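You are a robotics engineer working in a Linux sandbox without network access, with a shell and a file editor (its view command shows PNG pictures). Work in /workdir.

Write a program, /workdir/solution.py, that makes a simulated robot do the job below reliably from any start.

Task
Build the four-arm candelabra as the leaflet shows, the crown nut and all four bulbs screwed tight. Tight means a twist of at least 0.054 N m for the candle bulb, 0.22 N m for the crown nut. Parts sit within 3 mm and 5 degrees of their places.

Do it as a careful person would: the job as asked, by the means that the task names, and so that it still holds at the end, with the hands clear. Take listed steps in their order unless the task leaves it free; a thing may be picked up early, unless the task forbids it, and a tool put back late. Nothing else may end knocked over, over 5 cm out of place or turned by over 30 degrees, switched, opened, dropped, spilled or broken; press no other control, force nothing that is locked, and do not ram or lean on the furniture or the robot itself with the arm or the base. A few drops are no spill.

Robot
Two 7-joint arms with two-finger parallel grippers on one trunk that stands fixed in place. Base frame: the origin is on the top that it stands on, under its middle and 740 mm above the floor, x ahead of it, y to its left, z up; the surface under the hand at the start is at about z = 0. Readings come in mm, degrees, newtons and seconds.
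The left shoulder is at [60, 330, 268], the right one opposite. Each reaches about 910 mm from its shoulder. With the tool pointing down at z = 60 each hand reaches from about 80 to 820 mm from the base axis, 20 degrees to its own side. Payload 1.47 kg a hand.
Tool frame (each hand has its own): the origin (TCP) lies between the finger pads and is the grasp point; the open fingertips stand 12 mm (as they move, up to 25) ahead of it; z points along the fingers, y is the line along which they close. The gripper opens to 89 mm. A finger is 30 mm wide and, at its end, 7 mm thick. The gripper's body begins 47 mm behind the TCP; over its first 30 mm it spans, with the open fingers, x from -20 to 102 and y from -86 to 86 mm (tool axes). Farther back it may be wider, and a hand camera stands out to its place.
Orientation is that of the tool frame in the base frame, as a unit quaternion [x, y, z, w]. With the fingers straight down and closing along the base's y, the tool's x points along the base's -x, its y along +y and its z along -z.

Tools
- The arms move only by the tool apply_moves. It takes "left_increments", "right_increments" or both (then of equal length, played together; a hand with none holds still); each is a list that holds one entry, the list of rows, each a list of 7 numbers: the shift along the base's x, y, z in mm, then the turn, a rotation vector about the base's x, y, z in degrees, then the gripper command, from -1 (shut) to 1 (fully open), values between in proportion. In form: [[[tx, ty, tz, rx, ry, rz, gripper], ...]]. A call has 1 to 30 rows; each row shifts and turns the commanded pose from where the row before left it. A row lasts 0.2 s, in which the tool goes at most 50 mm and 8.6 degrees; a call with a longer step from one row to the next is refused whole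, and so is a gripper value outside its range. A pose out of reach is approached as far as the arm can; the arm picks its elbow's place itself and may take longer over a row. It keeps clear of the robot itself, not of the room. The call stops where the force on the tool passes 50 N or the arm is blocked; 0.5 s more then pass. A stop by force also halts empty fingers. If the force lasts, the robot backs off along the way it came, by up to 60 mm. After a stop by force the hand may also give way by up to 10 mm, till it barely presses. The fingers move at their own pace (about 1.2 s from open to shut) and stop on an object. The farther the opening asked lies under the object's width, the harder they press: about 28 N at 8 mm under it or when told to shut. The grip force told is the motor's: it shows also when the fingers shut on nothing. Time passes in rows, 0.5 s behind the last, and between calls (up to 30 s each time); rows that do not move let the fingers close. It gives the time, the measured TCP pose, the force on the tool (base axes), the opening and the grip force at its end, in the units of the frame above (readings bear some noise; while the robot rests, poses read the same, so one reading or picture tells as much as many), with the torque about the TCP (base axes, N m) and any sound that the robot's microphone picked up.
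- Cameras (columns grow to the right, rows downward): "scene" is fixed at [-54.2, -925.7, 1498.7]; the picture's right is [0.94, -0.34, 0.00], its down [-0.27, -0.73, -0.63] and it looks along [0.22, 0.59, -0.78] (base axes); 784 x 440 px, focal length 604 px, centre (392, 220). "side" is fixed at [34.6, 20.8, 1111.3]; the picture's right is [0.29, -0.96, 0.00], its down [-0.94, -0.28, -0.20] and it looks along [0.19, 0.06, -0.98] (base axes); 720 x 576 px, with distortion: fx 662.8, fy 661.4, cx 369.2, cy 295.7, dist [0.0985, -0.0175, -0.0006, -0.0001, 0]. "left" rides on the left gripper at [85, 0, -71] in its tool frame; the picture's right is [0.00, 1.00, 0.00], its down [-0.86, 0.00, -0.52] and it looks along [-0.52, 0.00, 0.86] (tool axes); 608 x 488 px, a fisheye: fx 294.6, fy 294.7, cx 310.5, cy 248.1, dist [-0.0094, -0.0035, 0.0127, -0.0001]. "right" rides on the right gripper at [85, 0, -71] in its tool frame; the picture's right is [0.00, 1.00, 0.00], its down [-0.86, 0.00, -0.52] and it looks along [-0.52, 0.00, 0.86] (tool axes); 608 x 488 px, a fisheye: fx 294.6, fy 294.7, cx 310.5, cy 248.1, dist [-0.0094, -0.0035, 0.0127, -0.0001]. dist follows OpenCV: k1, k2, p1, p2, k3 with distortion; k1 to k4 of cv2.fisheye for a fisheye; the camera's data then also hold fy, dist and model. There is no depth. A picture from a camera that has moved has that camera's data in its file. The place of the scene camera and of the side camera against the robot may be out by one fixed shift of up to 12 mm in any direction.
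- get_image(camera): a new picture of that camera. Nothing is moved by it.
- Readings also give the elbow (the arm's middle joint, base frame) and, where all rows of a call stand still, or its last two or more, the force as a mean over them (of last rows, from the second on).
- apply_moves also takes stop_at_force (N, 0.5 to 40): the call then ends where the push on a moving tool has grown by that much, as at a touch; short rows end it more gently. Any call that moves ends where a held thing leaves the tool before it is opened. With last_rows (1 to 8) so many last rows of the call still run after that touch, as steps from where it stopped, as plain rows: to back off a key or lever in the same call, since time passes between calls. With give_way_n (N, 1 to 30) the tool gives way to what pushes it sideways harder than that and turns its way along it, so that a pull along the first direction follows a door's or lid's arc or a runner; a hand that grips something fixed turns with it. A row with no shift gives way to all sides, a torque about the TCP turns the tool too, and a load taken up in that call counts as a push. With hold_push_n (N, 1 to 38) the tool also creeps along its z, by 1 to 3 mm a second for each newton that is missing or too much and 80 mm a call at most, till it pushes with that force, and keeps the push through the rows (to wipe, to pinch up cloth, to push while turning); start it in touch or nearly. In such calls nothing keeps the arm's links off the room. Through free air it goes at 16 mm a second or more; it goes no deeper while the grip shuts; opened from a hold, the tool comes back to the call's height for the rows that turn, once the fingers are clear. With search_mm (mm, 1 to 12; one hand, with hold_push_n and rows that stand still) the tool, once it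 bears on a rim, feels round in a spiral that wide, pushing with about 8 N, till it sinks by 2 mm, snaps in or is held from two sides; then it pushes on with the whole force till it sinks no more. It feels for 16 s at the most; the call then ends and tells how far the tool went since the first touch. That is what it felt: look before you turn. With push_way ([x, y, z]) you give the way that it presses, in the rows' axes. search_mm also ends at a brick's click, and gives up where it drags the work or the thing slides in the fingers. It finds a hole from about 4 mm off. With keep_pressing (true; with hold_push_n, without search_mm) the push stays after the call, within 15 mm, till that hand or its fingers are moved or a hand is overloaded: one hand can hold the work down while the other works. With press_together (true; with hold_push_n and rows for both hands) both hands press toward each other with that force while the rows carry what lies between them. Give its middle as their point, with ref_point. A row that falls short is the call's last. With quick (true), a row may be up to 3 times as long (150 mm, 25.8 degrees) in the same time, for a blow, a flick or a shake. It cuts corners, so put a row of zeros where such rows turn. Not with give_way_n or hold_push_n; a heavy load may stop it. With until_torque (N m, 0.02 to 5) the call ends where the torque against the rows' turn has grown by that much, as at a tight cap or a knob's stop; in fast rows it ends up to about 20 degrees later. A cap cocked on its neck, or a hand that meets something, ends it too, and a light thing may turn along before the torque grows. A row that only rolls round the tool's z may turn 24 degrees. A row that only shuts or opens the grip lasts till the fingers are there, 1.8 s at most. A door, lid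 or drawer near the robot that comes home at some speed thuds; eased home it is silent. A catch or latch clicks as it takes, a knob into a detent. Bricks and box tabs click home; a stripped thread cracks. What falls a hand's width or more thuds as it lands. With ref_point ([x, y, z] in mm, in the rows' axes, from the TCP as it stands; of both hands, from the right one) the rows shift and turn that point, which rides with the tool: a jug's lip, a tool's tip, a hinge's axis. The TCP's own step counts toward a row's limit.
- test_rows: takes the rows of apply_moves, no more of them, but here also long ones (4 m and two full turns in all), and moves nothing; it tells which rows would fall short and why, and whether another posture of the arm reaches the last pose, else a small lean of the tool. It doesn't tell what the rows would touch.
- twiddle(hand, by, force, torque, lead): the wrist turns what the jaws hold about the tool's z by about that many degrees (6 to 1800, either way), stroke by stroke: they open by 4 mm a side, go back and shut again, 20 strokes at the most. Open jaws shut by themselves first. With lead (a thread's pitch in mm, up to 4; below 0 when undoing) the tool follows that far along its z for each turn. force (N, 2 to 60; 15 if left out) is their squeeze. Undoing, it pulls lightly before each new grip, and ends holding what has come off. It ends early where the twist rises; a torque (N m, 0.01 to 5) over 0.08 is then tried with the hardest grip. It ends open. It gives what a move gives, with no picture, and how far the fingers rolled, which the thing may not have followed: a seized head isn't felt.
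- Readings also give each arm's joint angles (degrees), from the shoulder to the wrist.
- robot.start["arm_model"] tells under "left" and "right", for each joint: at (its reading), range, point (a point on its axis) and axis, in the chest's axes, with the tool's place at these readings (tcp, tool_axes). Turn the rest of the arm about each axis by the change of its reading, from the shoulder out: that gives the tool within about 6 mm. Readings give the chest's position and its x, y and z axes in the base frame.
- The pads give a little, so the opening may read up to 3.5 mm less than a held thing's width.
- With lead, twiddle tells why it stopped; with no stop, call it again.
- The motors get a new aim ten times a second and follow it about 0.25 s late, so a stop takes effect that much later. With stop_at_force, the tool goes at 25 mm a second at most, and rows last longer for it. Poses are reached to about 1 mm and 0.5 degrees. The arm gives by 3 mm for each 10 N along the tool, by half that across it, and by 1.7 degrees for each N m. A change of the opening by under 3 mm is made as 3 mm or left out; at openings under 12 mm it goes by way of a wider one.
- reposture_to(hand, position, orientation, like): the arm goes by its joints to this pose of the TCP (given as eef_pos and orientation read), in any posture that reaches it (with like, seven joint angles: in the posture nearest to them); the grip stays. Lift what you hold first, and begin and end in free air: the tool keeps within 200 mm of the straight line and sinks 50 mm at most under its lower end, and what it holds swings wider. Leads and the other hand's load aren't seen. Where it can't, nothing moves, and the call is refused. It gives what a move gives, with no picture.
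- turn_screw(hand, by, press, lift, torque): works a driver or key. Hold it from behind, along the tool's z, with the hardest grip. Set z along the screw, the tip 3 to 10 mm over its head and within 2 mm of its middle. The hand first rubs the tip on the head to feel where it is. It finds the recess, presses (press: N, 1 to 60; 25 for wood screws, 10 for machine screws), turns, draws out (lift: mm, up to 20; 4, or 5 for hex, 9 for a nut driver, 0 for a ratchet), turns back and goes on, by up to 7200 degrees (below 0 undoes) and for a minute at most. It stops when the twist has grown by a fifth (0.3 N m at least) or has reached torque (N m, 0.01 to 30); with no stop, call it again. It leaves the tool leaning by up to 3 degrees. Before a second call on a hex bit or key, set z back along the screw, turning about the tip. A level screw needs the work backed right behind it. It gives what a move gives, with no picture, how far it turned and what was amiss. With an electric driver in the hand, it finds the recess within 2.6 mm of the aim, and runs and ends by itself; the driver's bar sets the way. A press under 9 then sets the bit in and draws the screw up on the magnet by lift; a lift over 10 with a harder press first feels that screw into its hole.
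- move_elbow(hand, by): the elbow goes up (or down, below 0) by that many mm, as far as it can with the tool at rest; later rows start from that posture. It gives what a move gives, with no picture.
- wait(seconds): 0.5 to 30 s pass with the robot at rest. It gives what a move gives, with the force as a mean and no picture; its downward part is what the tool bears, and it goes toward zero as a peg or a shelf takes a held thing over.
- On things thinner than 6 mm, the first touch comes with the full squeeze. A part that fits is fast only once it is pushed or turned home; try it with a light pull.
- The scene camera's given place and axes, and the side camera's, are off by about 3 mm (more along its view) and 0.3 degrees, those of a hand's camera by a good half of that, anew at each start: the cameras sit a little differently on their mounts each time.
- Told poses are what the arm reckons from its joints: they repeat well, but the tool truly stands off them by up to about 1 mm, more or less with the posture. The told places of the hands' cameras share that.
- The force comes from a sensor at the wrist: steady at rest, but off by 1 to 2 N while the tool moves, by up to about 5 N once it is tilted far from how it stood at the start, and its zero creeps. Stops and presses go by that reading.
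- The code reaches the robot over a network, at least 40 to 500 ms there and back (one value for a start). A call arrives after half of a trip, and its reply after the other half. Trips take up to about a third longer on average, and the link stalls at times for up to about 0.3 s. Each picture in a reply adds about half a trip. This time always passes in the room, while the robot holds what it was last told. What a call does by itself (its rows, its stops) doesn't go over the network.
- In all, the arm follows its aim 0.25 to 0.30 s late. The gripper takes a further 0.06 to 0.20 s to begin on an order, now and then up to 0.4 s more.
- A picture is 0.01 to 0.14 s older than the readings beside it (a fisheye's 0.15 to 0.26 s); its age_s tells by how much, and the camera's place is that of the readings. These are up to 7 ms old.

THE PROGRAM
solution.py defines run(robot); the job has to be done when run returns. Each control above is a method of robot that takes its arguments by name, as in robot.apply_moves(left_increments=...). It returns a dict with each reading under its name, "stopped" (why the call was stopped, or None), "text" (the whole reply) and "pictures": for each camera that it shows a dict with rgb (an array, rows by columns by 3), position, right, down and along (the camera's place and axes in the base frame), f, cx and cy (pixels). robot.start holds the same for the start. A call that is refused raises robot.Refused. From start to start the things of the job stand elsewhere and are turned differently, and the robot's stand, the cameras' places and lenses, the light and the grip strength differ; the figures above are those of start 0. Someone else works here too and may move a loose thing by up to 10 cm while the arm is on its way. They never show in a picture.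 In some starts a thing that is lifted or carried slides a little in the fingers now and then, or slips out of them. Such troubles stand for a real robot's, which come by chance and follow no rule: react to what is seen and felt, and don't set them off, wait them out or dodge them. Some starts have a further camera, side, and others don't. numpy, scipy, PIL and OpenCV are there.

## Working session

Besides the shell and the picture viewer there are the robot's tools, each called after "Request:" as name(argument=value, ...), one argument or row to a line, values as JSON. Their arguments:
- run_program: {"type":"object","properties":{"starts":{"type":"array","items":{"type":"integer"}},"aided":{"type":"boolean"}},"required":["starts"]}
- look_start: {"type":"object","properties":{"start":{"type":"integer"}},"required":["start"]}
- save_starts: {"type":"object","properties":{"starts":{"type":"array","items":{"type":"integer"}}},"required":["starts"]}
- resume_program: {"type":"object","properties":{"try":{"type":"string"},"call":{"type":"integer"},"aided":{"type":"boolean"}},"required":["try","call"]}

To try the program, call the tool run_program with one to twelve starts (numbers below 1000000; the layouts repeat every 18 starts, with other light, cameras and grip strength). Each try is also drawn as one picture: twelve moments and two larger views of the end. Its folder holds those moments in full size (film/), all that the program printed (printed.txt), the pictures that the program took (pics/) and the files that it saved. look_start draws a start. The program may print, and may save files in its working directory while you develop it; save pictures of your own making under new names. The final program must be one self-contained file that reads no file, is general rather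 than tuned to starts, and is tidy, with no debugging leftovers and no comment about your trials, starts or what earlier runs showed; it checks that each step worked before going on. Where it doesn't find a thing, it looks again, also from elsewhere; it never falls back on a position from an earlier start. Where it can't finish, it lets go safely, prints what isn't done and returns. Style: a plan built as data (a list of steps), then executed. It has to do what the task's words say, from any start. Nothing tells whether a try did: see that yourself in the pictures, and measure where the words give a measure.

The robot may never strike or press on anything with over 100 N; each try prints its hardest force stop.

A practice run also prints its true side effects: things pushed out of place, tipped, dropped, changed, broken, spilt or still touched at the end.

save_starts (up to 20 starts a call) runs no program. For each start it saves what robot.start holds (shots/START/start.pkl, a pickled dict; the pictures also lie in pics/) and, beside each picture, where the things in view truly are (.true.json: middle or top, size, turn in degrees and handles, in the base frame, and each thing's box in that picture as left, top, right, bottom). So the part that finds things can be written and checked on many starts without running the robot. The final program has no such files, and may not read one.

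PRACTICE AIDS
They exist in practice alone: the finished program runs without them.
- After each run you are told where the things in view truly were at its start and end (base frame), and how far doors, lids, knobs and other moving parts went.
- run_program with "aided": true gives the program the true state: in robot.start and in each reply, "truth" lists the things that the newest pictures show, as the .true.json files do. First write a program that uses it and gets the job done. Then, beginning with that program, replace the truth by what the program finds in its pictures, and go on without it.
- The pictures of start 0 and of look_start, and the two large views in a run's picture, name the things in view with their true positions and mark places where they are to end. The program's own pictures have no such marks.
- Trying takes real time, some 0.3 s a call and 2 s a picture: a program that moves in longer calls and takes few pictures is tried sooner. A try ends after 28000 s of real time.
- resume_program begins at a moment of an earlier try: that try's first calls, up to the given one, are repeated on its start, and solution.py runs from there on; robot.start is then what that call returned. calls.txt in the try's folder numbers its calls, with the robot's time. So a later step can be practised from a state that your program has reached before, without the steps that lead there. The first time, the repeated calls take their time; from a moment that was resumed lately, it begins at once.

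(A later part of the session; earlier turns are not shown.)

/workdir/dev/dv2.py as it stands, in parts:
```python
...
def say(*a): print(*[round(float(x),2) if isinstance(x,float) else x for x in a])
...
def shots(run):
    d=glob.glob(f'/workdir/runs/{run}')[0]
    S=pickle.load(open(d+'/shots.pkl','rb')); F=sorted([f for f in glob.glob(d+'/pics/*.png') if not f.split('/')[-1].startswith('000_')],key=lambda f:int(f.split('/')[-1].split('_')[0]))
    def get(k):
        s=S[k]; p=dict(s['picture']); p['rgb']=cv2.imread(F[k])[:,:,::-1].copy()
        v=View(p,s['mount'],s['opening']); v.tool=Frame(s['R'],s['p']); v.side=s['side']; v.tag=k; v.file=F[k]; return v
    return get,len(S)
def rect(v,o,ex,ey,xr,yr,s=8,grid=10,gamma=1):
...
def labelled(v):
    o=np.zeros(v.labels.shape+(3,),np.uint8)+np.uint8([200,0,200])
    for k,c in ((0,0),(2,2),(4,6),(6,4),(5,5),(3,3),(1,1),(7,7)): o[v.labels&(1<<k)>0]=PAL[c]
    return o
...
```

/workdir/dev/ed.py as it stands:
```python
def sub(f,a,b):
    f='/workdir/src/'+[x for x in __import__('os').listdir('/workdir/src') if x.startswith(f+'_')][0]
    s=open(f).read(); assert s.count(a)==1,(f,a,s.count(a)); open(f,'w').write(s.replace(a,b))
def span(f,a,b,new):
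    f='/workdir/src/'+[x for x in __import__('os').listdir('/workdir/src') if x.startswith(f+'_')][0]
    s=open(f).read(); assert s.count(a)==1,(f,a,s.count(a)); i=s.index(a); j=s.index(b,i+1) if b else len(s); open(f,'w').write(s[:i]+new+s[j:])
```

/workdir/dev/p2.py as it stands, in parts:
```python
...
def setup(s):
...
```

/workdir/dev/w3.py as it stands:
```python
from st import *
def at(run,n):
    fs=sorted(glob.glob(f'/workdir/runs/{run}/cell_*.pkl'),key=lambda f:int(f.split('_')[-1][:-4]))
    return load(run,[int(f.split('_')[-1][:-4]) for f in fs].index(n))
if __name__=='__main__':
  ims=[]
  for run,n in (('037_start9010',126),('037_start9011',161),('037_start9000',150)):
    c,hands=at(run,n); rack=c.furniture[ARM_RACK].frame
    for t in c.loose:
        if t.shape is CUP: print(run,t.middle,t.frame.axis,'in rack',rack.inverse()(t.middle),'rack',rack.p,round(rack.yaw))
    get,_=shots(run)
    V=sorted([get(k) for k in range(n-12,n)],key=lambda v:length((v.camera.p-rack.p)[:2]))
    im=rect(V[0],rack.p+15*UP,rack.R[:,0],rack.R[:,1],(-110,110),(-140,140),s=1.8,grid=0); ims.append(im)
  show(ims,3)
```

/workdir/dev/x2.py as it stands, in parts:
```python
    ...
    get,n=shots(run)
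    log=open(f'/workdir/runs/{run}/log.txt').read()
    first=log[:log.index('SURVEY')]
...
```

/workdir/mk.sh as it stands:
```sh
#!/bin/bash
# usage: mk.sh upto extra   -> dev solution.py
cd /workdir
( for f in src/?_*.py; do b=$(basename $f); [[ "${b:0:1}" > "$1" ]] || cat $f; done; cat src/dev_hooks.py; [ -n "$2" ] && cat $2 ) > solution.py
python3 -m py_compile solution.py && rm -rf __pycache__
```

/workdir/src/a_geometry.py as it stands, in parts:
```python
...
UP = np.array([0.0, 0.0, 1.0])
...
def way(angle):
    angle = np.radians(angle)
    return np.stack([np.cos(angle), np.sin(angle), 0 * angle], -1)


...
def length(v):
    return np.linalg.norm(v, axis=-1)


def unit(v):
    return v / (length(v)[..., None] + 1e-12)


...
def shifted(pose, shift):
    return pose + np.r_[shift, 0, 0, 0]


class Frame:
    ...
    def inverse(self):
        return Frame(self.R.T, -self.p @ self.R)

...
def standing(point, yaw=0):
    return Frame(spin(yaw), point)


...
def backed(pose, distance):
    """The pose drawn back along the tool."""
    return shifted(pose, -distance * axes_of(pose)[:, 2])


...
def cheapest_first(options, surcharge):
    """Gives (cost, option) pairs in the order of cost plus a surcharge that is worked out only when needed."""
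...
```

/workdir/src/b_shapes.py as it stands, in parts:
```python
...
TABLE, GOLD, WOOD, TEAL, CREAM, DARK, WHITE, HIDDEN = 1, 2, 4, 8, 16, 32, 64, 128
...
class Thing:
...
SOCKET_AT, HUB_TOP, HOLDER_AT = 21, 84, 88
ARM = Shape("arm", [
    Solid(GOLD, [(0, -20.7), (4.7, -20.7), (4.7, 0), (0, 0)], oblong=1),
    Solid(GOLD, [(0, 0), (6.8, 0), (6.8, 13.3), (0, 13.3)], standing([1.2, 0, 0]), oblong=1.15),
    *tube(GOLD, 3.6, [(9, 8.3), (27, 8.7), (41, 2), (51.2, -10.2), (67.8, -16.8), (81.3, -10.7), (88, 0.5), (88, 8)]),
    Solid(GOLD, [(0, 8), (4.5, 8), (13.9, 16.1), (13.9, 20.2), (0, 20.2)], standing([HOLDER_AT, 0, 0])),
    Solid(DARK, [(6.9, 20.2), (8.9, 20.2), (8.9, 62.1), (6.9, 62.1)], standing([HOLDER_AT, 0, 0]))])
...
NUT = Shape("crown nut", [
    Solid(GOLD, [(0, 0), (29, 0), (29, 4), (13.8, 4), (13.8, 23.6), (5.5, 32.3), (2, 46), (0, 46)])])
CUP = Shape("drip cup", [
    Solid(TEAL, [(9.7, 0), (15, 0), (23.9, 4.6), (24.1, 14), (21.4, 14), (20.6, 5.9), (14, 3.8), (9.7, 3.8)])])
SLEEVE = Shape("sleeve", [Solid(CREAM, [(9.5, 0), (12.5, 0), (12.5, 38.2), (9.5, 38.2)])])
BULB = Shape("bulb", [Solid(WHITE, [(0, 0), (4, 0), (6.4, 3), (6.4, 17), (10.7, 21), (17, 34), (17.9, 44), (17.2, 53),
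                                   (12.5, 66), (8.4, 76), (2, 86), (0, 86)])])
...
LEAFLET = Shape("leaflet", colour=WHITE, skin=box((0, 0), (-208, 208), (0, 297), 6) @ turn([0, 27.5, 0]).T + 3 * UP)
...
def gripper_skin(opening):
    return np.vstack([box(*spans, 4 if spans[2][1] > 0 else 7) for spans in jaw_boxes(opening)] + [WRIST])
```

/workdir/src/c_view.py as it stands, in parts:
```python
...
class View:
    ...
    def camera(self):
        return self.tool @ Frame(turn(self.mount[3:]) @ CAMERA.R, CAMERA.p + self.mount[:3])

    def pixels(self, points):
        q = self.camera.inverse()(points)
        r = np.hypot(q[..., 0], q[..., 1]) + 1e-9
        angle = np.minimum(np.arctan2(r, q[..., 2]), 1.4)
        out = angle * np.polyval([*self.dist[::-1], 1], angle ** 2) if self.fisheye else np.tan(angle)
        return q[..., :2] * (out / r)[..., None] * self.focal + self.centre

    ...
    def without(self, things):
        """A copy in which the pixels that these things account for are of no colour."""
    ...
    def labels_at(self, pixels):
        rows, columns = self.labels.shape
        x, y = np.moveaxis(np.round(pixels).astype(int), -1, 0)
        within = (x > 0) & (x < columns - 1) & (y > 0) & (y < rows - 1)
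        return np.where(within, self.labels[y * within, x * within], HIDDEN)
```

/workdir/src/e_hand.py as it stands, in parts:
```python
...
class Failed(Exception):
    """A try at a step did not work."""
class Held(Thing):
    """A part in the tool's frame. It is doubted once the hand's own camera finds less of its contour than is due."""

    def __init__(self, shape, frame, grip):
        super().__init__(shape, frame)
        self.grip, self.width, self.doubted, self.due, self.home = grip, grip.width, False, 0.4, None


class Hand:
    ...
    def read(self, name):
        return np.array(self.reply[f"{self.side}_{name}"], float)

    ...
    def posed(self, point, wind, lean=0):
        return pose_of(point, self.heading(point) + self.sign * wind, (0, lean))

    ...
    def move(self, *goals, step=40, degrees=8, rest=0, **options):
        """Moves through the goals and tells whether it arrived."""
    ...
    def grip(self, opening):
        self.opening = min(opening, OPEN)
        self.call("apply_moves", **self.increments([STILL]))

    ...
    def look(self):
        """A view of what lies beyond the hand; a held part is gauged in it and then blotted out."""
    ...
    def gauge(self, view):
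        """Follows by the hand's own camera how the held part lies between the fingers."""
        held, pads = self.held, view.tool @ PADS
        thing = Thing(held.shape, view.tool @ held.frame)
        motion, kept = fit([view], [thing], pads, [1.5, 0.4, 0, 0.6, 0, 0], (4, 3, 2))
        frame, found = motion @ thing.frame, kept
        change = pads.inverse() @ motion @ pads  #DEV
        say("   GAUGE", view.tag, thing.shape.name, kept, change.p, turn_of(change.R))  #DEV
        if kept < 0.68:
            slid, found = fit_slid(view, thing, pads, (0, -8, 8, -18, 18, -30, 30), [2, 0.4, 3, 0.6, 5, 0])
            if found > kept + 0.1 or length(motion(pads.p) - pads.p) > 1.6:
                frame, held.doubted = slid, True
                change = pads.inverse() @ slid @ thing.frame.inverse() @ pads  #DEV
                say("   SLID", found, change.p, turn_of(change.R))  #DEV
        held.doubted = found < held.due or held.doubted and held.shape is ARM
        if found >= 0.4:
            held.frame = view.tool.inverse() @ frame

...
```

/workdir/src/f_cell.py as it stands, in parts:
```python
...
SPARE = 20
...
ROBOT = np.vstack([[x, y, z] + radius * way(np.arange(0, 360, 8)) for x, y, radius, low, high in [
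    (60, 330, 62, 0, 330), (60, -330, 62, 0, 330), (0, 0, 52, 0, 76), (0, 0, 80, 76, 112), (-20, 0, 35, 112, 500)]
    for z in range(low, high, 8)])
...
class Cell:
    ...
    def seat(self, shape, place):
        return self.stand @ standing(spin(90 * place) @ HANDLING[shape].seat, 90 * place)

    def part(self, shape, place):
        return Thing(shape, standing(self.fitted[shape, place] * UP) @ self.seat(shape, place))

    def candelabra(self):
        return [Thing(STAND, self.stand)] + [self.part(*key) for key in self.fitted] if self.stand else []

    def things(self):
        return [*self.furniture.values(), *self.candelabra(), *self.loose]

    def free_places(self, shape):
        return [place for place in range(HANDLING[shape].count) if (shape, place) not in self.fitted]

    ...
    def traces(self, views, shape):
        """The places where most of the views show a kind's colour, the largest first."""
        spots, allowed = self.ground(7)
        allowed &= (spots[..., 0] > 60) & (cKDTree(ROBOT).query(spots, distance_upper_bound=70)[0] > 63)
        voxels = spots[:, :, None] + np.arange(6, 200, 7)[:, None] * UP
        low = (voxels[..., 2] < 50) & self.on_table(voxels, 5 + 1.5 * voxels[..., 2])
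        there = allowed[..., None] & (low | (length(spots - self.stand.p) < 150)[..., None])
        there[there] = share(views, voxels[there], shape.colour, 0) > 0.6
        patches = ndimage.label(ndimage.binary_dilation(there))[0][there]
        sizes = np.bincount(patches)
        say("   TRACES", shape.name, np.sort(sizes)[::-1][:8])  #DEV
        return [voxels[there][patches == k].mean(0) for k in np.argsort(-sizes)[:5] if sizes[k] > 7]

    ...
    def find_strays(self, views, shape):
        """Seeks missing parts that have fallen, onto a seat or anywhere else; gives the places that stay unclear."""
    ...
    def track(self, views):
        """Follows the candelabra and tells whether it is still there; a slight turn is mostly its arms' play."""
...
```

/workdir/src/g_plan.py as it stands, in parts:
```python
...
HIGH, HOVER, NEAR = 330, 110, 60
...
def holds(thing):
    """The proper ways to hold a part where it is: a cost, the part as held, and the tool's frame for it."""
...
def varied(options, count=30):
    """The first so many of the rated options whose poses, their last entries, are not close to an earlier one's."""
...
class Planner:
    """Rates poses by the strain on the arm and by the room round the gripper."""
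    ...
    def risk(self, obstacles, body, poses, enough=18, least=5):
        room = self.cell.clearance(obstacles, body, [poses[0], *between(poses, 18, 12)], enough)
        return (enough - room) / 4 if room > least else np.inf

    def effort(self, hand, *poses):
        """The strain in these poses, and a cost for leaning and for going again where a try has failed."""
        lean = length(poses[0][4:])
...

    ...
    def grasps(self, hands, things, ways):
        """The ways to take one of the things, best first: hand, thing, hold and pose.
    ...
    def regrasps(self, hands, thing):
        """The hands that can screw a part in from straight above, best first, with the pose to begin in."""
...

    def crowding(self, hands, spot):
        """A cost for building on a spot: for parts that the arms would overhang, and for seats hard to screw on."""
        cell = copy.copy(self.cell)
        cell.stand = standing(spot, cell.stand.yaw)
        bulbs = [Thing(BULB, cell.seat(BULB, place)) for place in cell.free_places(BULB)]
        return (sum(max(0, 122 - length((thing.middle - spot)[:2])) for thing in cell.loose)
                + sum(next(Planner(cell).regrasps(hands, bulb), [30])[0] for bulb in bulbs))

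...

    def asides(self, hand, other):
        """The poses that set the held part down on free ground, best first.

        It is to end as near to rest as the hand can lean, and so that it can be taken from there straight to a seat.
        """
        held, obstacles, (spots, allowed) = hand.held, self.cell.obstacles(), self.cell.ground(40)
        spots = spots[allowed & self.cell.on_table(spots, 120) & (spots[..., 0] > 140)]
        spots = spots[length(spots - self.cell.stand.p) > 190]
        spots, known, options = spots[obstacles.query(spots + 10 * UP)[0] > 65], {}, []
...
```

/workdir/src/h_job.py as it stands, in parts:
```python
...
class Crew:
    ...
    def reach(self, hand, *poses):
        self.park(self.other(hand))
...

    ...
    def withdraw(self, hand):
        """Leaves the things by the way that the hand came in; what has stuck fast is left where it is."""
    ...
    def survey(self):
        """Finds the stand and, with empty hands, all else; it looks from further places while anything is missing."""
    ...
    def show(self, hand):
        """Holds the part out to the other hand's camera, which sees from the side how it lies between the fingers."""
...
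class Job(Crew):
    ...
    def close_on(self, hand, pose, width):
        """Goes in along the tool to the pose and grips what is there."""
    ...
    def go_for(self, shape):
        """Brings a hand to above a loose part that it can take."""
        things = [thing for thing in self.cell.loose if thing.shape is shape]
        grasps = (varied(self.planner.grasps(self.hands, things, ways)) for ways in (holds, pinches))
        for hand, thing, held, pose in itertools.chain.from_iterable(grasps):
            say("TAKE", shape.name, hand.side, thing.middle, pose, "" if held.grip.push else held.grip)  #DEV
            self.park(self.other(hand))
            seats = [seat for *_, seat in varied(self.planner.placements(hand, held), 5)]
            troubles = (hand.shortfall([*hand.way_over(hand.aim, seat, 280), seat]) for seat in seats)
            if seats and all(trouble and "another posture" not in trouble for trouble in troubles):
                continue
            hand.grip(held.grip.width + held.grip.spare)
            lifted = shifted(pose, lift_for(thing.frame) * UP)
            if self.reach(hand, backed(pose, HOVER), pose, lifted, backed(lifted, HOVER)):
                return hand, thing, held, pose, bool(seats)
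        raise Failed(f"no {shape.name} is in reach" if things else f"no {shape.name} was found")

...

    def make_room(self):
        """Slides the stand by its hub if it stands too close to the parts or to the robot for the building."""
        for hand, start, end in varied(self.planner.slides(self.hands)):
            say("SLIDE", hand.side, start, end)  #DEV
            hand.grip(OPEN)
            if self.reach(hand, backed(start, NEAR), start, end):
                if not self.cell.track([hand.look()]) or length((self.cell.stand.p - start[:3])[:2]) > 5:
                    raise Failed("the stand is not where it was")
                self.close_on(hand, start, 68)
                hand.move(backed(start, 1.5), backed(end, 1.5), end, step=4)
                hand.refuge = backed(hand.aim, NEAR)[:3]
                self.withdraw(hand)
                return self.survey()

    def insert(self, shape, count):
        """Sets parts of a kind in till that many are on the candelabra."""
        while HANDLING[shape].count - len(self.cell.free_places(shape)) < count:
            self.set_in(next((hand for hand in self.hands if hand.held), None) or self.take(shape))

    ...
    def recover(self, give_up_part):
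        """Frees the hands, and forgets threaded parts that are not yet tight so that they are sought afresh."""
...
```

View /workdir/v/m.png

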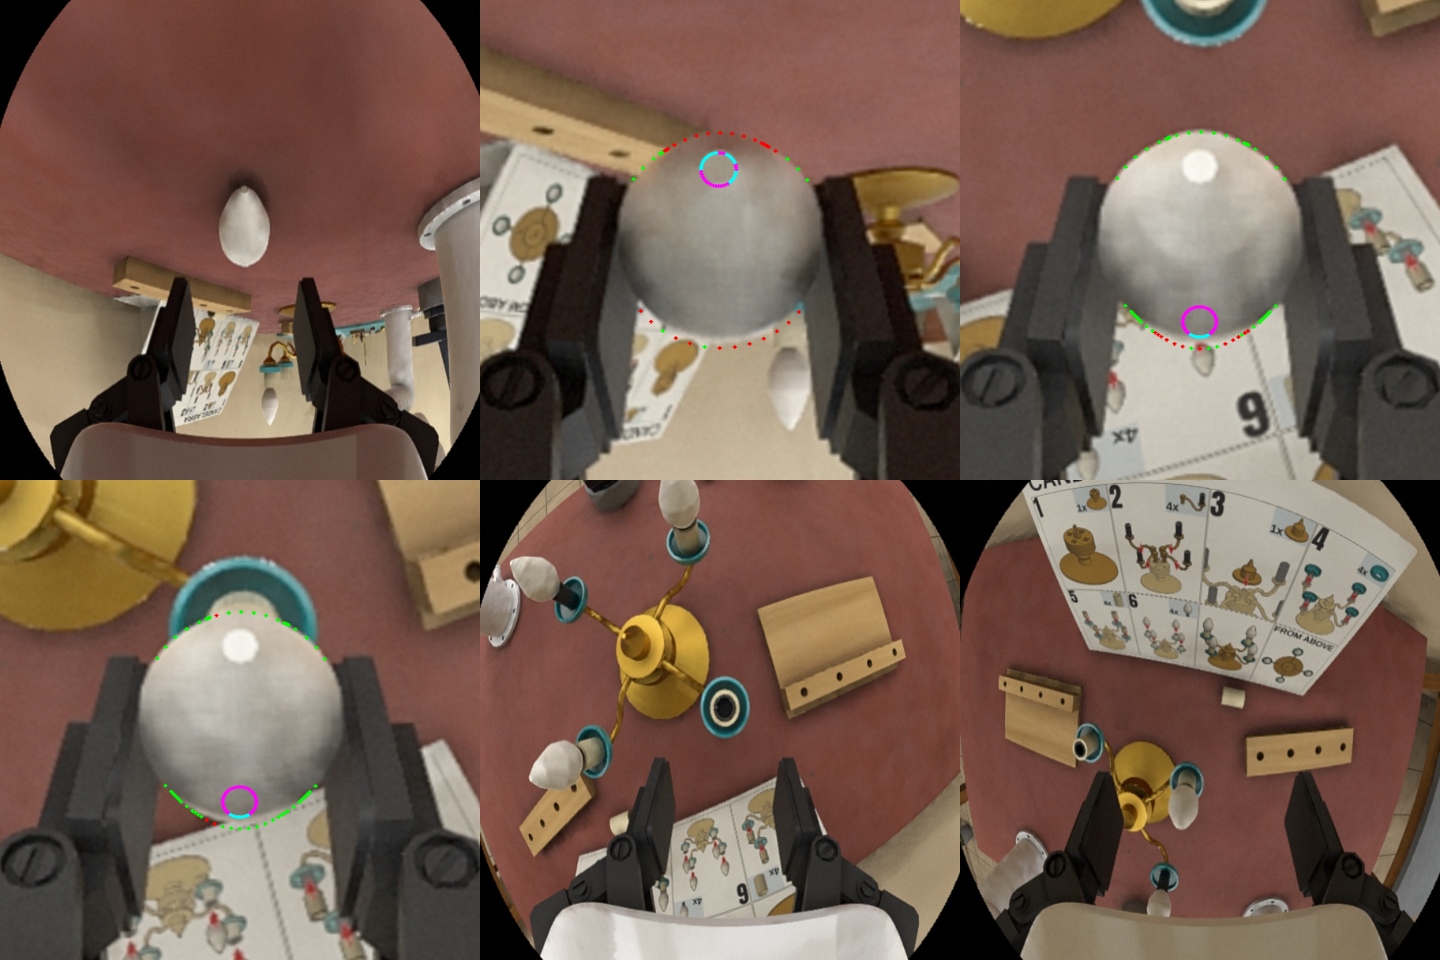

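```bash
cd /workdir; python3 - <<'E'
import glob,re
for f in sorted(glob.glob('runs/03[0-8]_*/log.txt')):
    L=[l for l in open(f) if not l.startswith('   . ') and '# pic' not in l]
    for i,l in enumerate(L):
        if 'SLID ' in l:
            g=L[i-1].split(); name=' '.join(w for w in g[2:4] if w.isalpha())
            n=[float(x) for x in re.findall(r'-?\d+\.\d*',l)]
            if name!='arm' and abs(n[5])>4:
                nxt=[x.strip()[:60] for x in L[i+1:i+14] if re.match(r'\s*(TOUCH|FAILED|ASIDE|GAUGE|STAYED)',x)][:5]
                print(f.split('/')[1],name,re.findall(r'\d\.\d+',L[i-1])[0],'->',n[0],n[1:4],n[5],'|',' ; '.join(re.sub(r'GAUGE \d+ \D+(\S+).*',r'G\1',x) for x in nxt))
E
grep -h -A1 "ASIDE" runs/03*/log.txt | grep -v "^--" | cut -c1-90 | paste - - | head -60
```

```text
031_start1 sleeve 0.67 -> 0.78 [-0.8, 0.1, 1.1] 5.3 | G0.76 ; TOUCH [-0.   0.  40.8] ; TOUCH [ 1.2 -0.1 40.8] ; TOUCH [ 0.1  1.  40.8]
031_start1 bulb 0.47 -> 0.6 [-0.2, 0.1, 2.9] -8.5 | TOUCH [-0.3 -0.  16. ] ; STAYED bulb 0.76 0.63 [ 0.2  0.6 -0.4] ; STAYED bulb 0.79 0.71 [0.2 0.7 0.2]
031_start2 bulb 0.15 -> 0.47 [-0.0, 0.1, 2.1] 6.4 | G0.74 ; G0.62 ; FAILED set in bulb 3 the bulb has moved between the fingers ; G0.8
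031_start2 bulb 0.62 -> 0.73 [-0.4, -0.0, 4.2] 20.0 | FAILED set in bulb 3 the bulb has moved between the fingers ; G0.8 ; G0.8 ; TOUCH [1.  0.1 4.9] ; STAYED bulb 0.62 0.39 [-1.1  0.3 -2.4]
031_start7 sleeve 0.48 -> 0.72 [0.4, -0.2, -0.3] 6.8 | G0.76 ; G0.77 ; TOUCH [ 0.2 -0.7 34.1] ; TOUCH [ 1.7 -0.2 39. ]
032_start3601 crown nut 0.49 -> 0.6 [-2.9, 0.1, 4.7] 4.4 | G0.45 ; G0.66 ; TOUCH [0.8 0.1 9.1]
037_start9000 sleeve 0.58 -> 0.72 [0.1, -0.1, 0.1] 8.8 | G0.72 ; G0.7 ; TOUCH [ 0.3 -0.6 39.6] ; TOUCH [ 1.7 -0.7 38.3] ; TOUCH [-0.4  1.  38. ]
037_start9000 bulb 0.58 -> 0.79 [-0.5, -0.0, -1.5] 6.6 | G0.77 ; G0.8 ; TOUCH [ 0.3  0.1 17.5] ; STAYED bulb 0.6 0.95 [ 0.2 -1.6 -0.6]
037_start9000 bulb 0.07 -> 0.4 [0.2, -0.1, 1.7] 6.3 | G0.62 ; G0.84 ; TOUCH [0.5 0.3 9.1] ; STAYED bulb 0.89 0.9 [ 0.6 -2.2  0.6]
037_start9000 bulb 0.62 -> 0.79 [-1.0, 0.1, 0.3] -6.2 | G0.84 ; TOUCH [0.5 0.3 9.1] ; STAYED bulb 0.89 0.9 [ 0.6 -2.2  0.6]
037_start9006 bulb 0.48 -> 0.78 [-0.9, -0.1, -0.3] 4.9 | G0.87 ; G0.77 ; TOUCH [ 0.1  0.1 15. ] ; STAYED bulb 0.61 0.96 [-0.  -0.9 -0.9]
037_start9006 bulb 0.09 -> 0.38 [-1.0, -0.1, 1.6] -5.0 | ASIDE 312 0.86 [-0.4  0.   1.6] [ 0.   0.6 -0. ] ; G0.73 ; G0.77 ; TOUCH [-0.4  0.3  8. ] ; STAYED bulb 0.93 0.89 [0.1 3.2 0.7]
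037_start9009 bulb 0.53 -> 0.88 [0.3, -0.1, -1.3] -4.6 | FAILED set in bulb 4 the bulb had to be laid down for a bett ; STAYED bulb 0.33 0.42 [-0.8  2.  -1.2] ; G0.67 ; FAILED set in bulb 4 the bulb had to be laid down for a bett
037_start9010 bulb 0.5 -> 0.84 [-2.0, 0.1, 2.9] -4.8 | FAILED set in bulb 4 the place for the bulb was not seen ; G0.81 ; FAILED set in bulb 4 the candelabra is not where it was ; STAYED bulb 0.17 0.04 [-0.2  1.  -1.2]
037_start9010 bulb 0.48 -> 0.85 [-1.1, 0.0, 0.4] 4.4 | G0.8 ; FAILED set in bulb 4 the place for the bulb was not seen
037_start9012 crown nut 0.58 -> 0.73 [-0.7, 0.0, 1.4] 5.0 | G0.73 ; TOUCH [0.2 0.3 8.7] ; STAYED crown nut 0.69 0.95 [ 0.4 -0.3  0.7]
037_start9012 bulb 0.45 -> 0.81 [-0.6, 0.1, -0.5] 4.6 | G0.71 ; G0.78 ; TOUCH [ 0.9  0.9 15.4] ; STAYED bulb 0.71 0.65 [ 0.3  0.1 -0.1]
037_start9014 bulb 0.38 -> 0.64 [0.1, -0.0, -0.1] 7.0 | FAILED set in bulb 4 the bulb had to be laid down for a bett ; STAYED bulb 0.21 0.15 [-1.8 -0.7 -2.1] ; G0.72 ; FAILED set in bulb 4 the bulb had to be laid down for a bett
038_start9016 sleeve 0.62 -> 0.74 [-1.0, -0.1, 2.8] 21.2 | FAILED set on sleeve 4 the sleeve has moved between the fing ; G0.61 ; G0.56 ; FAILED set on sleeve 4 the place for the sleeve was not seen
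038_start9019 bulb 0.52 -> 0.74 [-0.7, 0.1, 0.0] 4.7 | G0.78 ; G0.83 ; TOUCH [0.4 0.  7.8] ; STAYED bulb 0.43 0.97 [ 1.1  0.5 -0. ] ; FAILED set in bulb 4 the bulb did not stay on its seat
038_start9025 bulb 0.23 -> 0.46 [-0.9, 0.1, 8.0] 28.4 | G0.7 ; G0.84 ; TOUCH [0.5 0.7 3.5] ; STAYED bulb 0.27 0.33 [ 0.3  0.8 -0.3] ; FAILED set in bulb 4 the bulb did not stay on its seat
   ASIDE 69 0.51 [-0.5 -0.  -0.9] [-0.  -2.7 -0. ]	   OWN 70 0.42 [-0.4  0.1 -0.7] [-0.2 -2.9 -0. ]
PUTASIDE arm	   . 328.3 l repos [428.7 355.4 200.  169.1   0.4   2. ] F [-0.3 -0.1 -0.5] Mz 0.0 w 13.9 
   ASIDE 58 0.22 [-1.1 -0.   0. ] [-0.   4.7  0. ]	FAILED set in arm 4 the arm was not made out between the fingers
   ASIDE 65 0.26 [-1.  -0.  -0.4] [0.  3.6 0. ]	FAILED set in arm 4 the arm was not made out between the fingers
   ASIDE 58 0.56 [-3.8 -0.   2.6] [-0.  -0.8  0. ]	   OWN 59 0.56 [-3.2  0.2  3.3] [-0.2 -0.6  0. ]
   ASIDE 37 0.81 [-0.3  0.   0.2] [ 0.   0.4 -0. ]	   OWN 38 0.49 [-0.3  0.   0.1] [-0.1  0.4 -0. ]
   ASIDE 85 0.63 [-1.7 -0.  -2.4] [-0.  -1.5  0. ]	   OWN 86 0.33 [-2.1 -0.2 -1.5] [ 0.6 -1.3  0.1]
   ASIDE 50 0.79 [2.9 0.  0.7] [ 0. -2. -0.]	   OWN 51 0.45 [ 1.5  0.  -0.1] [ 0.2 -2.1  0.1]
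   ASIDE 38 0.74 [-0.9  0.   1.2] [ 0.   8.1 -0. ]	   OWN 39 0.63 [-0.9  0.1  1.6] [0.  8.4 0.2]
   ASIDE 52 0.78 [ 0.4  0.  -4.7] [ 0.   5.3 -0. ]	   OWN 53 0.54 [ 0.4 -0.1 -4.3] [0.1 5.4 0.1]
   ASIDE 60 0.75 [-0.6  0.   1.1] [ 0.   3.2 -0. ]	   OWN 61 0.59 [-0.6  0.1  1.2] [-0.1  3.4  0.2]
   ASIDE 43 0.84 [ 1.6 -0.  -0.2] [-0.  0.  0.]	   OWN 44 0.48 [ 0.4  0.1 -0.3] [ 0.1 -0.  -0.1]
   ASIDE 90 0.71 [-2.6 -0.   2.6] [-0. -0.  0.]	   OWN 91 0.82 [-2.4 -0.1  2.3] [0.1 0.1 0. ]
   ASIDE 31 0.77 [0.4 0.  1.3] [ 0.  -0.2  0. ]	   OWN 32 0.72 [-0.4 -0.   0.8] [ 0.  -0.4  0.1]
   ASIDE 37 0.85 [-1.2  0.   0.3] [ 0.   2.9 -0. ]	   OWN 38 0.61 [-0.7 -0.   0.1] [0.  2.8 0.3]
   ASIDE 51 0.83 [-1.4  0.   0.8] [ 0.   4.2 -0. ]	   OWN 52 0.59 [-0.8  0.   0.4] [0.1 4.1 0. ]
   ASIDE 37 0.85 [-0.1  0.   0.3] [0.  0.4 0. ]	   OWN 38 0.48 [-0.1  0.1  0.2] [-0.2  0.3  0. ]
   ASIDE 50 0.81 [-0.9  0.   1.1] [ 0.   2.6 -0. ]	   OWN 51 0.57 [-0.5  0.1  0.8] [0.  2.6 0.1]
   ASIDE 115 0.23 [ 2.9  0.  12.7] [  0.  -47.2  -0. ]	FAILED set on drip cup 4 the drip cup was not made out between the fingers
   ASIDE 123 0.27 [ 3.  -0.  12.8] [ -0.  -46.3  -0. ]	FAILED set on drip cup 4 the drip cup was not made out between the fingers
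   ASIDE 131 0.23 [ 2.6  0.  13.7] [  0.  -44.3   0. ]	FAILED set on drip cup 4 the drip cup was not made out between the fingers
   ASIDE 133 0.24 [ 3.8  0.  13.4] [  0.  -47.9  -0. ]	   . 1680.8 r repos [ 344.5 -191.6  329.7  -17.    12.2    0.2] F [0.5 0.2 0.5] Mz 0.02 w 
   ASIDE 312 0.86 [-0.4  0.   1.6] [ 0.   0.6 -0. ]	   OWN 313 0.65 [-0.7  0.1  2. ] [0.1 0.8 0. ]
   ASIDE 92 0.8 [ 1.8 -0.  -0.1] [-0.  -4.5 -0. ]	   OWN 93 0.66 [ 1.6 -0.1 -0. ] [ 0.1 -4.3 -0. ]
   ASIDE 101 0.77 [ 1.9 -0.  -1. ] [-0.  -1.6 -0. ]	   OWN 102 0.71 [ 1.6 -0.1 -1. ] [ 0.  -1.6  0. ]
   ASIDE 75 0.7 [ 1.7  0.  -0.5] [ 0.  -2.2  0. ]	   OWN 76 0.59 [ 1.   0.1 -1. ] [ 0.1 -2.   0. ]
   ASIDE 71 0.68 [0.7 0.  0. ] [ 0.  0. -0.]	   OWN 72 0.57 [-0.3 -0.1 -0. ] [-0.2 -0.1  0.1]
   ASIDE 44 0.86 [-0.4  0.   1. ] [ 0.   3.8 -0. ]	   OWN 45 0.39 [-0.4  0.2  0.8] [-0.   3.7  0. ]
   ASIDE 52 0.81 [-1.1 -0.   1.7] [-0.   8.8  0. ]	   OWN 53 0.48 [-1.4  0.1  1.4] [-0.1  8.7  0.2]
```

```bash
cd /workdir/dev; cat > x4.py <<'E'
from w3 import *
run='038_start9025'; get,n=shots(run)
ns=sorted(int(f.split('_')[-1][:-4]) for f in glob.glob(f'/workdir/runs/{run}/cell_*.pkl')); print(ns)
log=open(f'/workdir/runs/{run}/log.txt').read()
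k=log[:log.index('STEP set on sleeve 3 1')].count('# pic'); print(k)
c,hands=at(run,k)
V=[get(j) for j in range(k-12,k)]
P=np.array([491,-142,13.])
ims=[]
B=[v.without(c.things()) for v in V]
for v,b in zip(V,B):
    q=v.pixels(P).round().astype(int)
    if v.labels_at(v.pixels(P))==HIDDEN: continue
    cut=lambda im: cv2.resize(cv2.copyMakeBorder(im,40,40,40,40,0)[q[1]:q[1]+80,q[0]:q[0]+80],(160,160),interpolation=cv2.INTER_NEAREST)
    ims.append(np.vstack([cut(bgr(v)),cut(labelled(v)),cut(labelled(b))])); print(v.tag,v.labels_at(v.pixels(P)),b.labels_at(v.pixels(P)),v.rgb[q[1],q[0]])
print(c.furniture[LEAFLET].frame.inverse()(P))
show(ims,9)
E
python3 x4.py
```

```text
[22, 49, 55, 61, 67, 80, 94, 109, 115, 134, 148, 154, 160, 166, 172, 178, 217, 223, 257, 291, 325, 361, 395, 409, 421, 427, 433, 447, 453, 468, 522, 572, 624, 668]
217
206 1 1 [109  64  56]
208 1 1 [99 58 50]
209 1 1 [122  74  65]
210 1 1 [103  59  51]
212 1 1 [108  64  56]
214 1 1 [113  67  61]
215 1 1 [117  68  60]
216 1 1 [104  59  51]
[-30.43 -72.    13.  ]
written
```

```bash
cd /workdir/dev; cat > x4.py <<'E'
from w3 import *
run='038_start9025'; get,n=shots(run)
ims=[]
for k in (217,257,409):
  c,hands=at(run,k)
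  V=sorted([get(j) for j in range(k-12,k)],key=lambda v:length(v.camera.p[:2]-[440,-150]))[:2]
  for v in V:
    ims.append(rect(v,[440,-170,13],[0,-1,0],[1,0,0],(-120,120),(-100,120),s=2,grid=0))
show(ims,3)
E
python3 x4.py
```

```text
written
```

View /workdir/v/m.png

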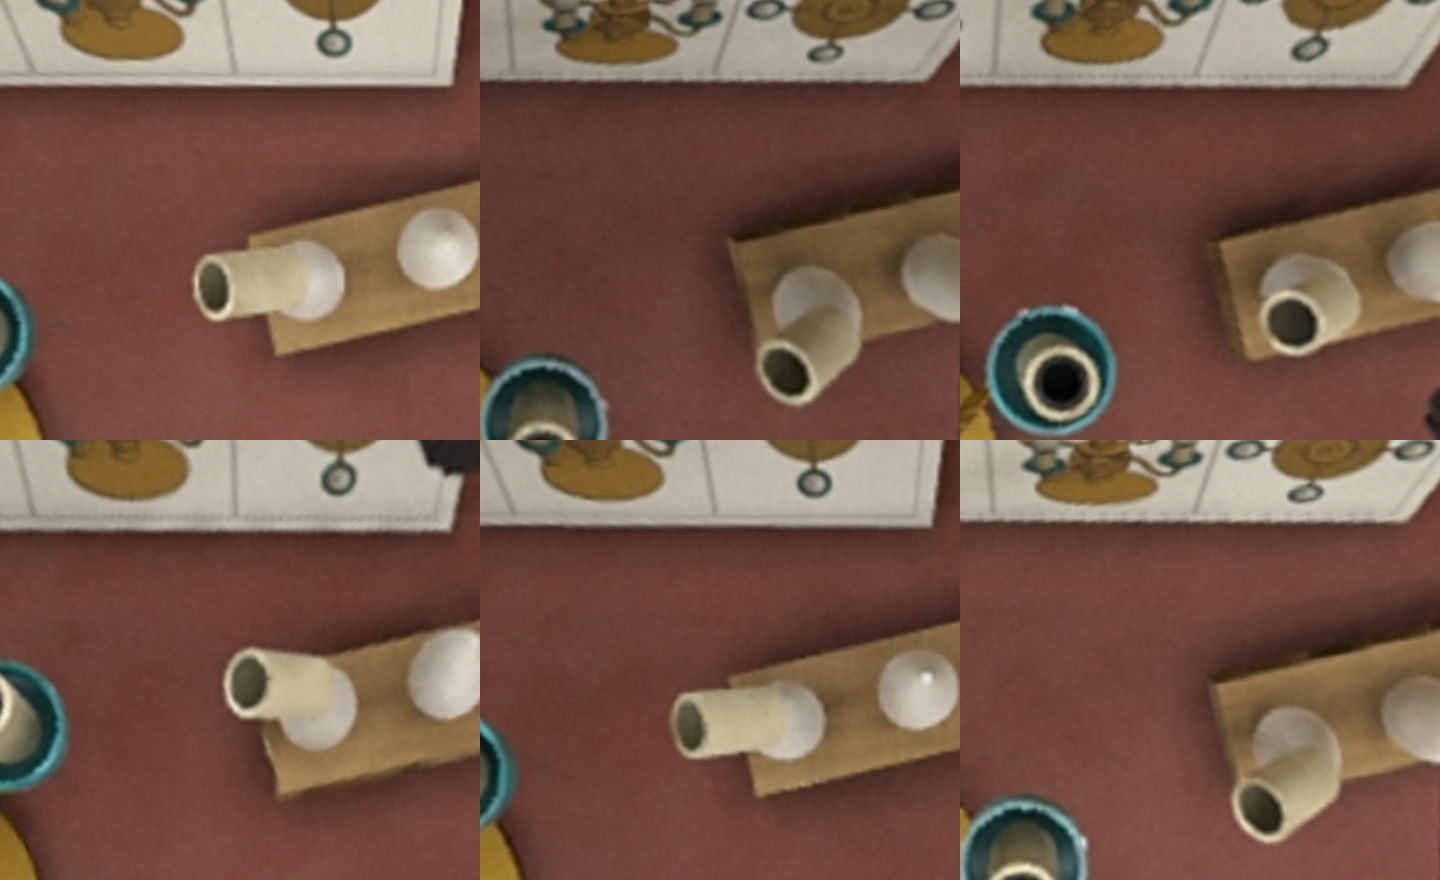

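```bash
cd /workdir/dev; python3 - <<'E'
from ed import *
sub('f','''        there = allowed[..., None] & (low | (length(spots - self.stand.p) < 150)[..., None])
''','''        perched = np.any([length(spots - self.stand.p) < 150]
                         + [length((spots - thing.middle)[..., :2]) < 35 for thing in self.loose], 0)
        there = allowed[..., None] & (low | perched[..., None])
''')
sub('e','''                frame, held.doubted = slid, True
''','''                frame, swung = slid, length(slid.axis - thing.frame.axis) > 0.07
                held.doubted |= held.shape is ARM or swung and held.shape in (SLEEVE, BULB)
''')
sub('e','''        held.doubted = found < held.due or held.doubted and held.shape is ARM
''','''        held.doubted |= found < held.due
''')
sub('e','''    """A part in the tool's frame. It is doubted once the hand's own camera finds less of its contour than is due."""
''','''    """A part in the tool's frame.

    It is doubted once the hand's own camera finds less of its contour than is due, or a swing that it sees badly.
    """
''')
E
cat > x4.py <<'E'
from w3 import *
run='038_start9025'; get,n=shots(run)
for k in (217,):
  c,hands=at(run,k)
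  V=[get(j) for j in range(k-12,k)]
  print(c.find_strays(V,SLEEVE))
  P=Planner(c)
  t=c.loose[-1]; print(t.shape.name,t.middle)
  for ways in (holds,pinches):
    print([(round(cst,1),o[0].side,o[3]) for cst,o in itertools.islice(P.grasps(hands,[t],ways),2)])
E
python3 x4.py
```

```text
   STAYED sleeve 0.38 0.04 [ 0.04 -3.07  1.35]
   STAYED sleeve 0.43 0.0 [ 0.14 -2.81  0.54]
   TRACES sleeve [71 41  7  3  1  1  1  1]
   LOCATE sleeve 0.92 [ 412.59 -187.79   98.62] 44.94 76.32
[]
sleeve [ 412.59 -187.79   98.62]
[(np.float64(27.5), 'right', array([ 410.54, -179.2 ,  120.23, -256.76,   -0.  ,   29.94])), (np.float64(27.6), 'left', array([ 410.54, -179.2 ,  120.23,  103.24,   -0.  ,   29.94]))]
[(np.float64(26.2), 'right', array([ 413.99, -193.89,  126.14, -256.76,    0.  ,   -0.  ])), (np.float64(26.2), 'right', array([ 413.99, -193.89,  126.14,  -76.76,   -0.  ,    0.  ]))]
```

```bash
cd /workdir/dev; cat > x6.py <<'E'
from p2 import *
import time
for s in range(18):
    c,hands=setup(s); P=Planner(c); t=time.time()
    try: o=next(P.slides(hands),None)
    except TypeError: o=next(P.slides(hands,()),None)
    print(s,o and (round(o[0],1),o[1][0].side,o[1][-2][3].round(),(o[1][-1]-o[1][-2])[:2]),round(time.time()-t,1),flush=True)
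E
python3 x6.py > /tmp/before.txt; python3 - <<'E'
from ed import *
span('g','    def crowding(','    def asides(','''    def crowding(self, hands, spot, blocked):
        """A cost for building on a spot: for parts overhung or blocked there, and for seats hard to screw on."""
        cell = copy.copy(self.cell)
        cell.stand = standing(spot, cell.stand.yaw)
        bulbs = [Thing(BULB, cell.seat(BULB, place)) for place in cell.free_places(BULB)]
        return (sum(max(0, (230 if part in blocked else 122) - length((part.middle - spot)[:2])) for part in cell.loose)
                + sum(next(Planner(cell).regrasps(hands, bulb), [30])[0] for bulb in bulbs))

    def slides(self, hands, blocked):
        """The ways to slide the stand by its nut or hub to a clearly better spot: hand, width gripped and two poses."""
        cell, here, options = self.cell, self.cell.stand.p, []
        height, width = (100, 28) if (NUT, 0) in cell.fitted else (HUB_TOP - 29, 68)
        crowding, skin = self.crowding(hands, here, blocked), np.vstack([thing.skin for thing in cell.candelabra()])
        others = cKDTree(np.vstack([ROBOT] + [thing.skin for thing in [*cell.furniture.values(), *cell.loose]]))
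        parts = cKDTree(np.vstack([ROBOT] + [cell.part(*key).skin for key in cell.fitted if key[0] is not NUT]))
        for distance, angle in itertools.product((25, 45, 70) if crowding > 14 else (), range(0, 360, 30)):
            shift = distance * way(angle)
            if min(others.query(skin + part * shift, distance_upper_bound=8)[0].min() for part in (0.4, 0.7, 1)) > 7:
                if (cost := self.crowding(hands, here + shift, blocked) + distance / 20) < crowding - 6:
                    for hand, wind in itertools.product(hands, range(60, 301, 30)):
                        start = hand.posed(here + (height + 24) * UP, wind)
                        end = shifted(start, shift)
                        options.append((cost + self.effort(hand, start, end), (hand, width, start, end)))

        def surcharge(option):
            fingers, (start, end) = gripper_skin(width + SPARE), option[2:]
            return self.risk(others, fingers, [start, end]) + self.risk(parts, fingers, [backed(start, NEAR), start])

        return cheapest_first(options, surcharge)

''')
sub('g','''height, width = (100, 28) if (NUT, 0) in cell.fitted else (HUB_TOP - 29, 68)''','''height, width = (128, 28) if (NUT, 0) in cell.fitted else (HUB_TOP - 5, 68)''')
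sub('g','''here + (height + 24) * UP''','''here + height * UP''')
span('h','    def make_room(','    def insert(','''    def make_room(self, blocked=()):
        """Slides the stand if it is too close to the parts, above all to the blocked ones, or to the robot."""
        for hand, width, start, end in varied(self.planner.slides(self.hands, blocked)):
            say("SLIDE", hand.side, start, end)  #DEV
            hand.grip(width + SPARE)
            if self.reach(hand, backed(start, NEAR), start, end):
                if not self.cell.track([hand.look()]) or length((self.cell.stand.p - start[:3])[:2]) > 5:
                    raise Failed("the stand is not where it was")
                self.close_on(hand, start, width)
                hand.move(backed(start, 1.5), backed(end, 1.5), end, step=4)
                self.cell.stand.p[:2] += (hand.aim - start)[:2]
                hand.refuge = backed(hand.aim, NEAR)[:3]
                self.withdraw(hand)
                return self.survey()

''')
sub('h','''        raise Failed(f"no {shape.name} is in reach" if things else f"no {shape.name} was found")''','''        self.make_room(things)
        raise Failed(f"no {shape.name} was in reach" if things else f"no {shape.name} was found")''')
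E
python3 x6.py > /tmp/after.txt; paste /tmp/before.txt /tmp/after.txt | sed 's/np.float64//g'
cat > x7.py <<'E'
from w3 import *
print(next(holds(Thing(NUT,standing([0,0,97]))))[2].p)
for run,shape,tag in (('038_start9016',CUP,'STEP set on drip cup 4 1'),('038_start9021',BULB,'STEP set in bulb 4 3'),('038_start9021',SLEEVE,'STEP set on sleeve 4 0')):
    log=open(f'/workdir/runs/{run}/log.txt').read(); k=log[:log.index(tag)].count('# pic')
    c,hands=at(run,k); P=Planner(c); B=[t for t in c.loose if t.shape is shape]; t0=time.time()
    o=next(P.slides(hands,B),None); print(run,[t.middle for t in B],c.stand.p,o and (o[0],o[1][0].side,*o[1][1:]),time.time()-t0)
    if o:
        c.stand.p[:2]+=(o[1][3]-o[1][2])[:2]
        for ways in (holds,pinches): print('  ',[(round(cst,1),q[0].side,q[3]) for cst,q in itertools.islice(P.grasps(hands,B,ways),1)])
E
python3 x7.py
```

```text
0 None 0.2	0 None 0.2
1 None 0.2	1 None 0.2
2 None 0.2	2 None 0.1
3 None 0.1	3 None 0.1
4 None 0.1	4 None 0.1
5 None 0.1	5 None 0.1
6 None 0.1	6 None 0.1
7 None 0.1	7 None 0.1
8 None 0.1	8 None 0.1
9 None 0.1	9 None 0.1
10 None 0.1	10 None 0.1
11 None 0.1	11 None 0.1
12 None 0.1	12 None 0.1
13 None 0.1	13 None 0.1
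14 None 0.1	14 None 0.1
15 None 0.1	15 None 0.1
16 None 0.1	16 None 0.1
17 None 0.1	17 None 0.1
[  0.     0.   127.65]
038_start9016 [array([430.9 , -47.15,   7.  ])] [289.4    8.35  -1.22] (np.float64(14.461504505679898), 'right', 28, array([289.4 ,   8.35, 126.78, -64.15,   0.  ,   0.  ]), array([228.78,  43.35, 126.78, -64.15,   0.  ,   0.  ])) 5.057953596115112
   [(np.float64(24.7), 'left', array([430.9 , -47.15,  25.44,  14.9 ,   0.  ,   0.  ]))]
   [(np.float64(29.8), 'left', array([422.18, -49.47,  23.9 ,  14.9 ,   0.  ,   0.  ]))]
038_start9021 [array([231.12, -16.19,  18.82])] [296.71  37.59  -0.87] (np.float64(81.60704643419733), 'left', 28, array([296.71,  37.59, 127.13,   8.99,   0.  ,   0.  ]), array([357.34,  72.59, 127.13,   8.99,   0.  ,   0.  ])) 1.2954461574554443
   [(np.float64(83.8), 'right', array([228.64, -18.42,  33.32,  42.39,  -0.  , -32.23]))]
   [(np.float64(25.5), 'right', array([230.59, -16.69,  35.48,  27.39,  -0.  , -25.  ]))]
038_start9021 [array([ 456.72, -109.63,   13.03])] [298.04  37.43  -0.87] None 0.16280388832092285
```

```bash
cd /workdir; cat > dev/hook_slide.py <<'E'
_run=run; _carry=carry_out; ON=[False]
def carry_out(job,step):
    if ON[0] and step.title in ('set in arm 3','set on drip cup 3','set in bulb 3'):
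        c=job.cell; near=min([t for t in c.loose if t.shape is step.arguments[0]],key=lambda t:length((t.middle-c.stand.p)[:2]))
        ghost=Thing(SLEEVE,standing(c.stand.p+150*unit((near.middle-c.stand.p)*[1,1,0])+[0,0,-60])); c.loose.append(ghost)
        print('FORCED SLIDE',step.title,c.stand.p)
        try: job.make_room([ghost])
        except Failed as e: print('slide failed',e); job.recover(False); job.survey()
        ghost in c.loose and c.loose.remove(ghost)
        print('  now',c.stand.p,c.stand.yaw)
    return _carry(job,step)
def run(robot):
    ON[0]=int(abs(robot.start['right_eef_pos'][0])*10)%3==0
    _run(robot)
E
./mk.sh z dev/hook_slide.py
```

```text
(no output)
```

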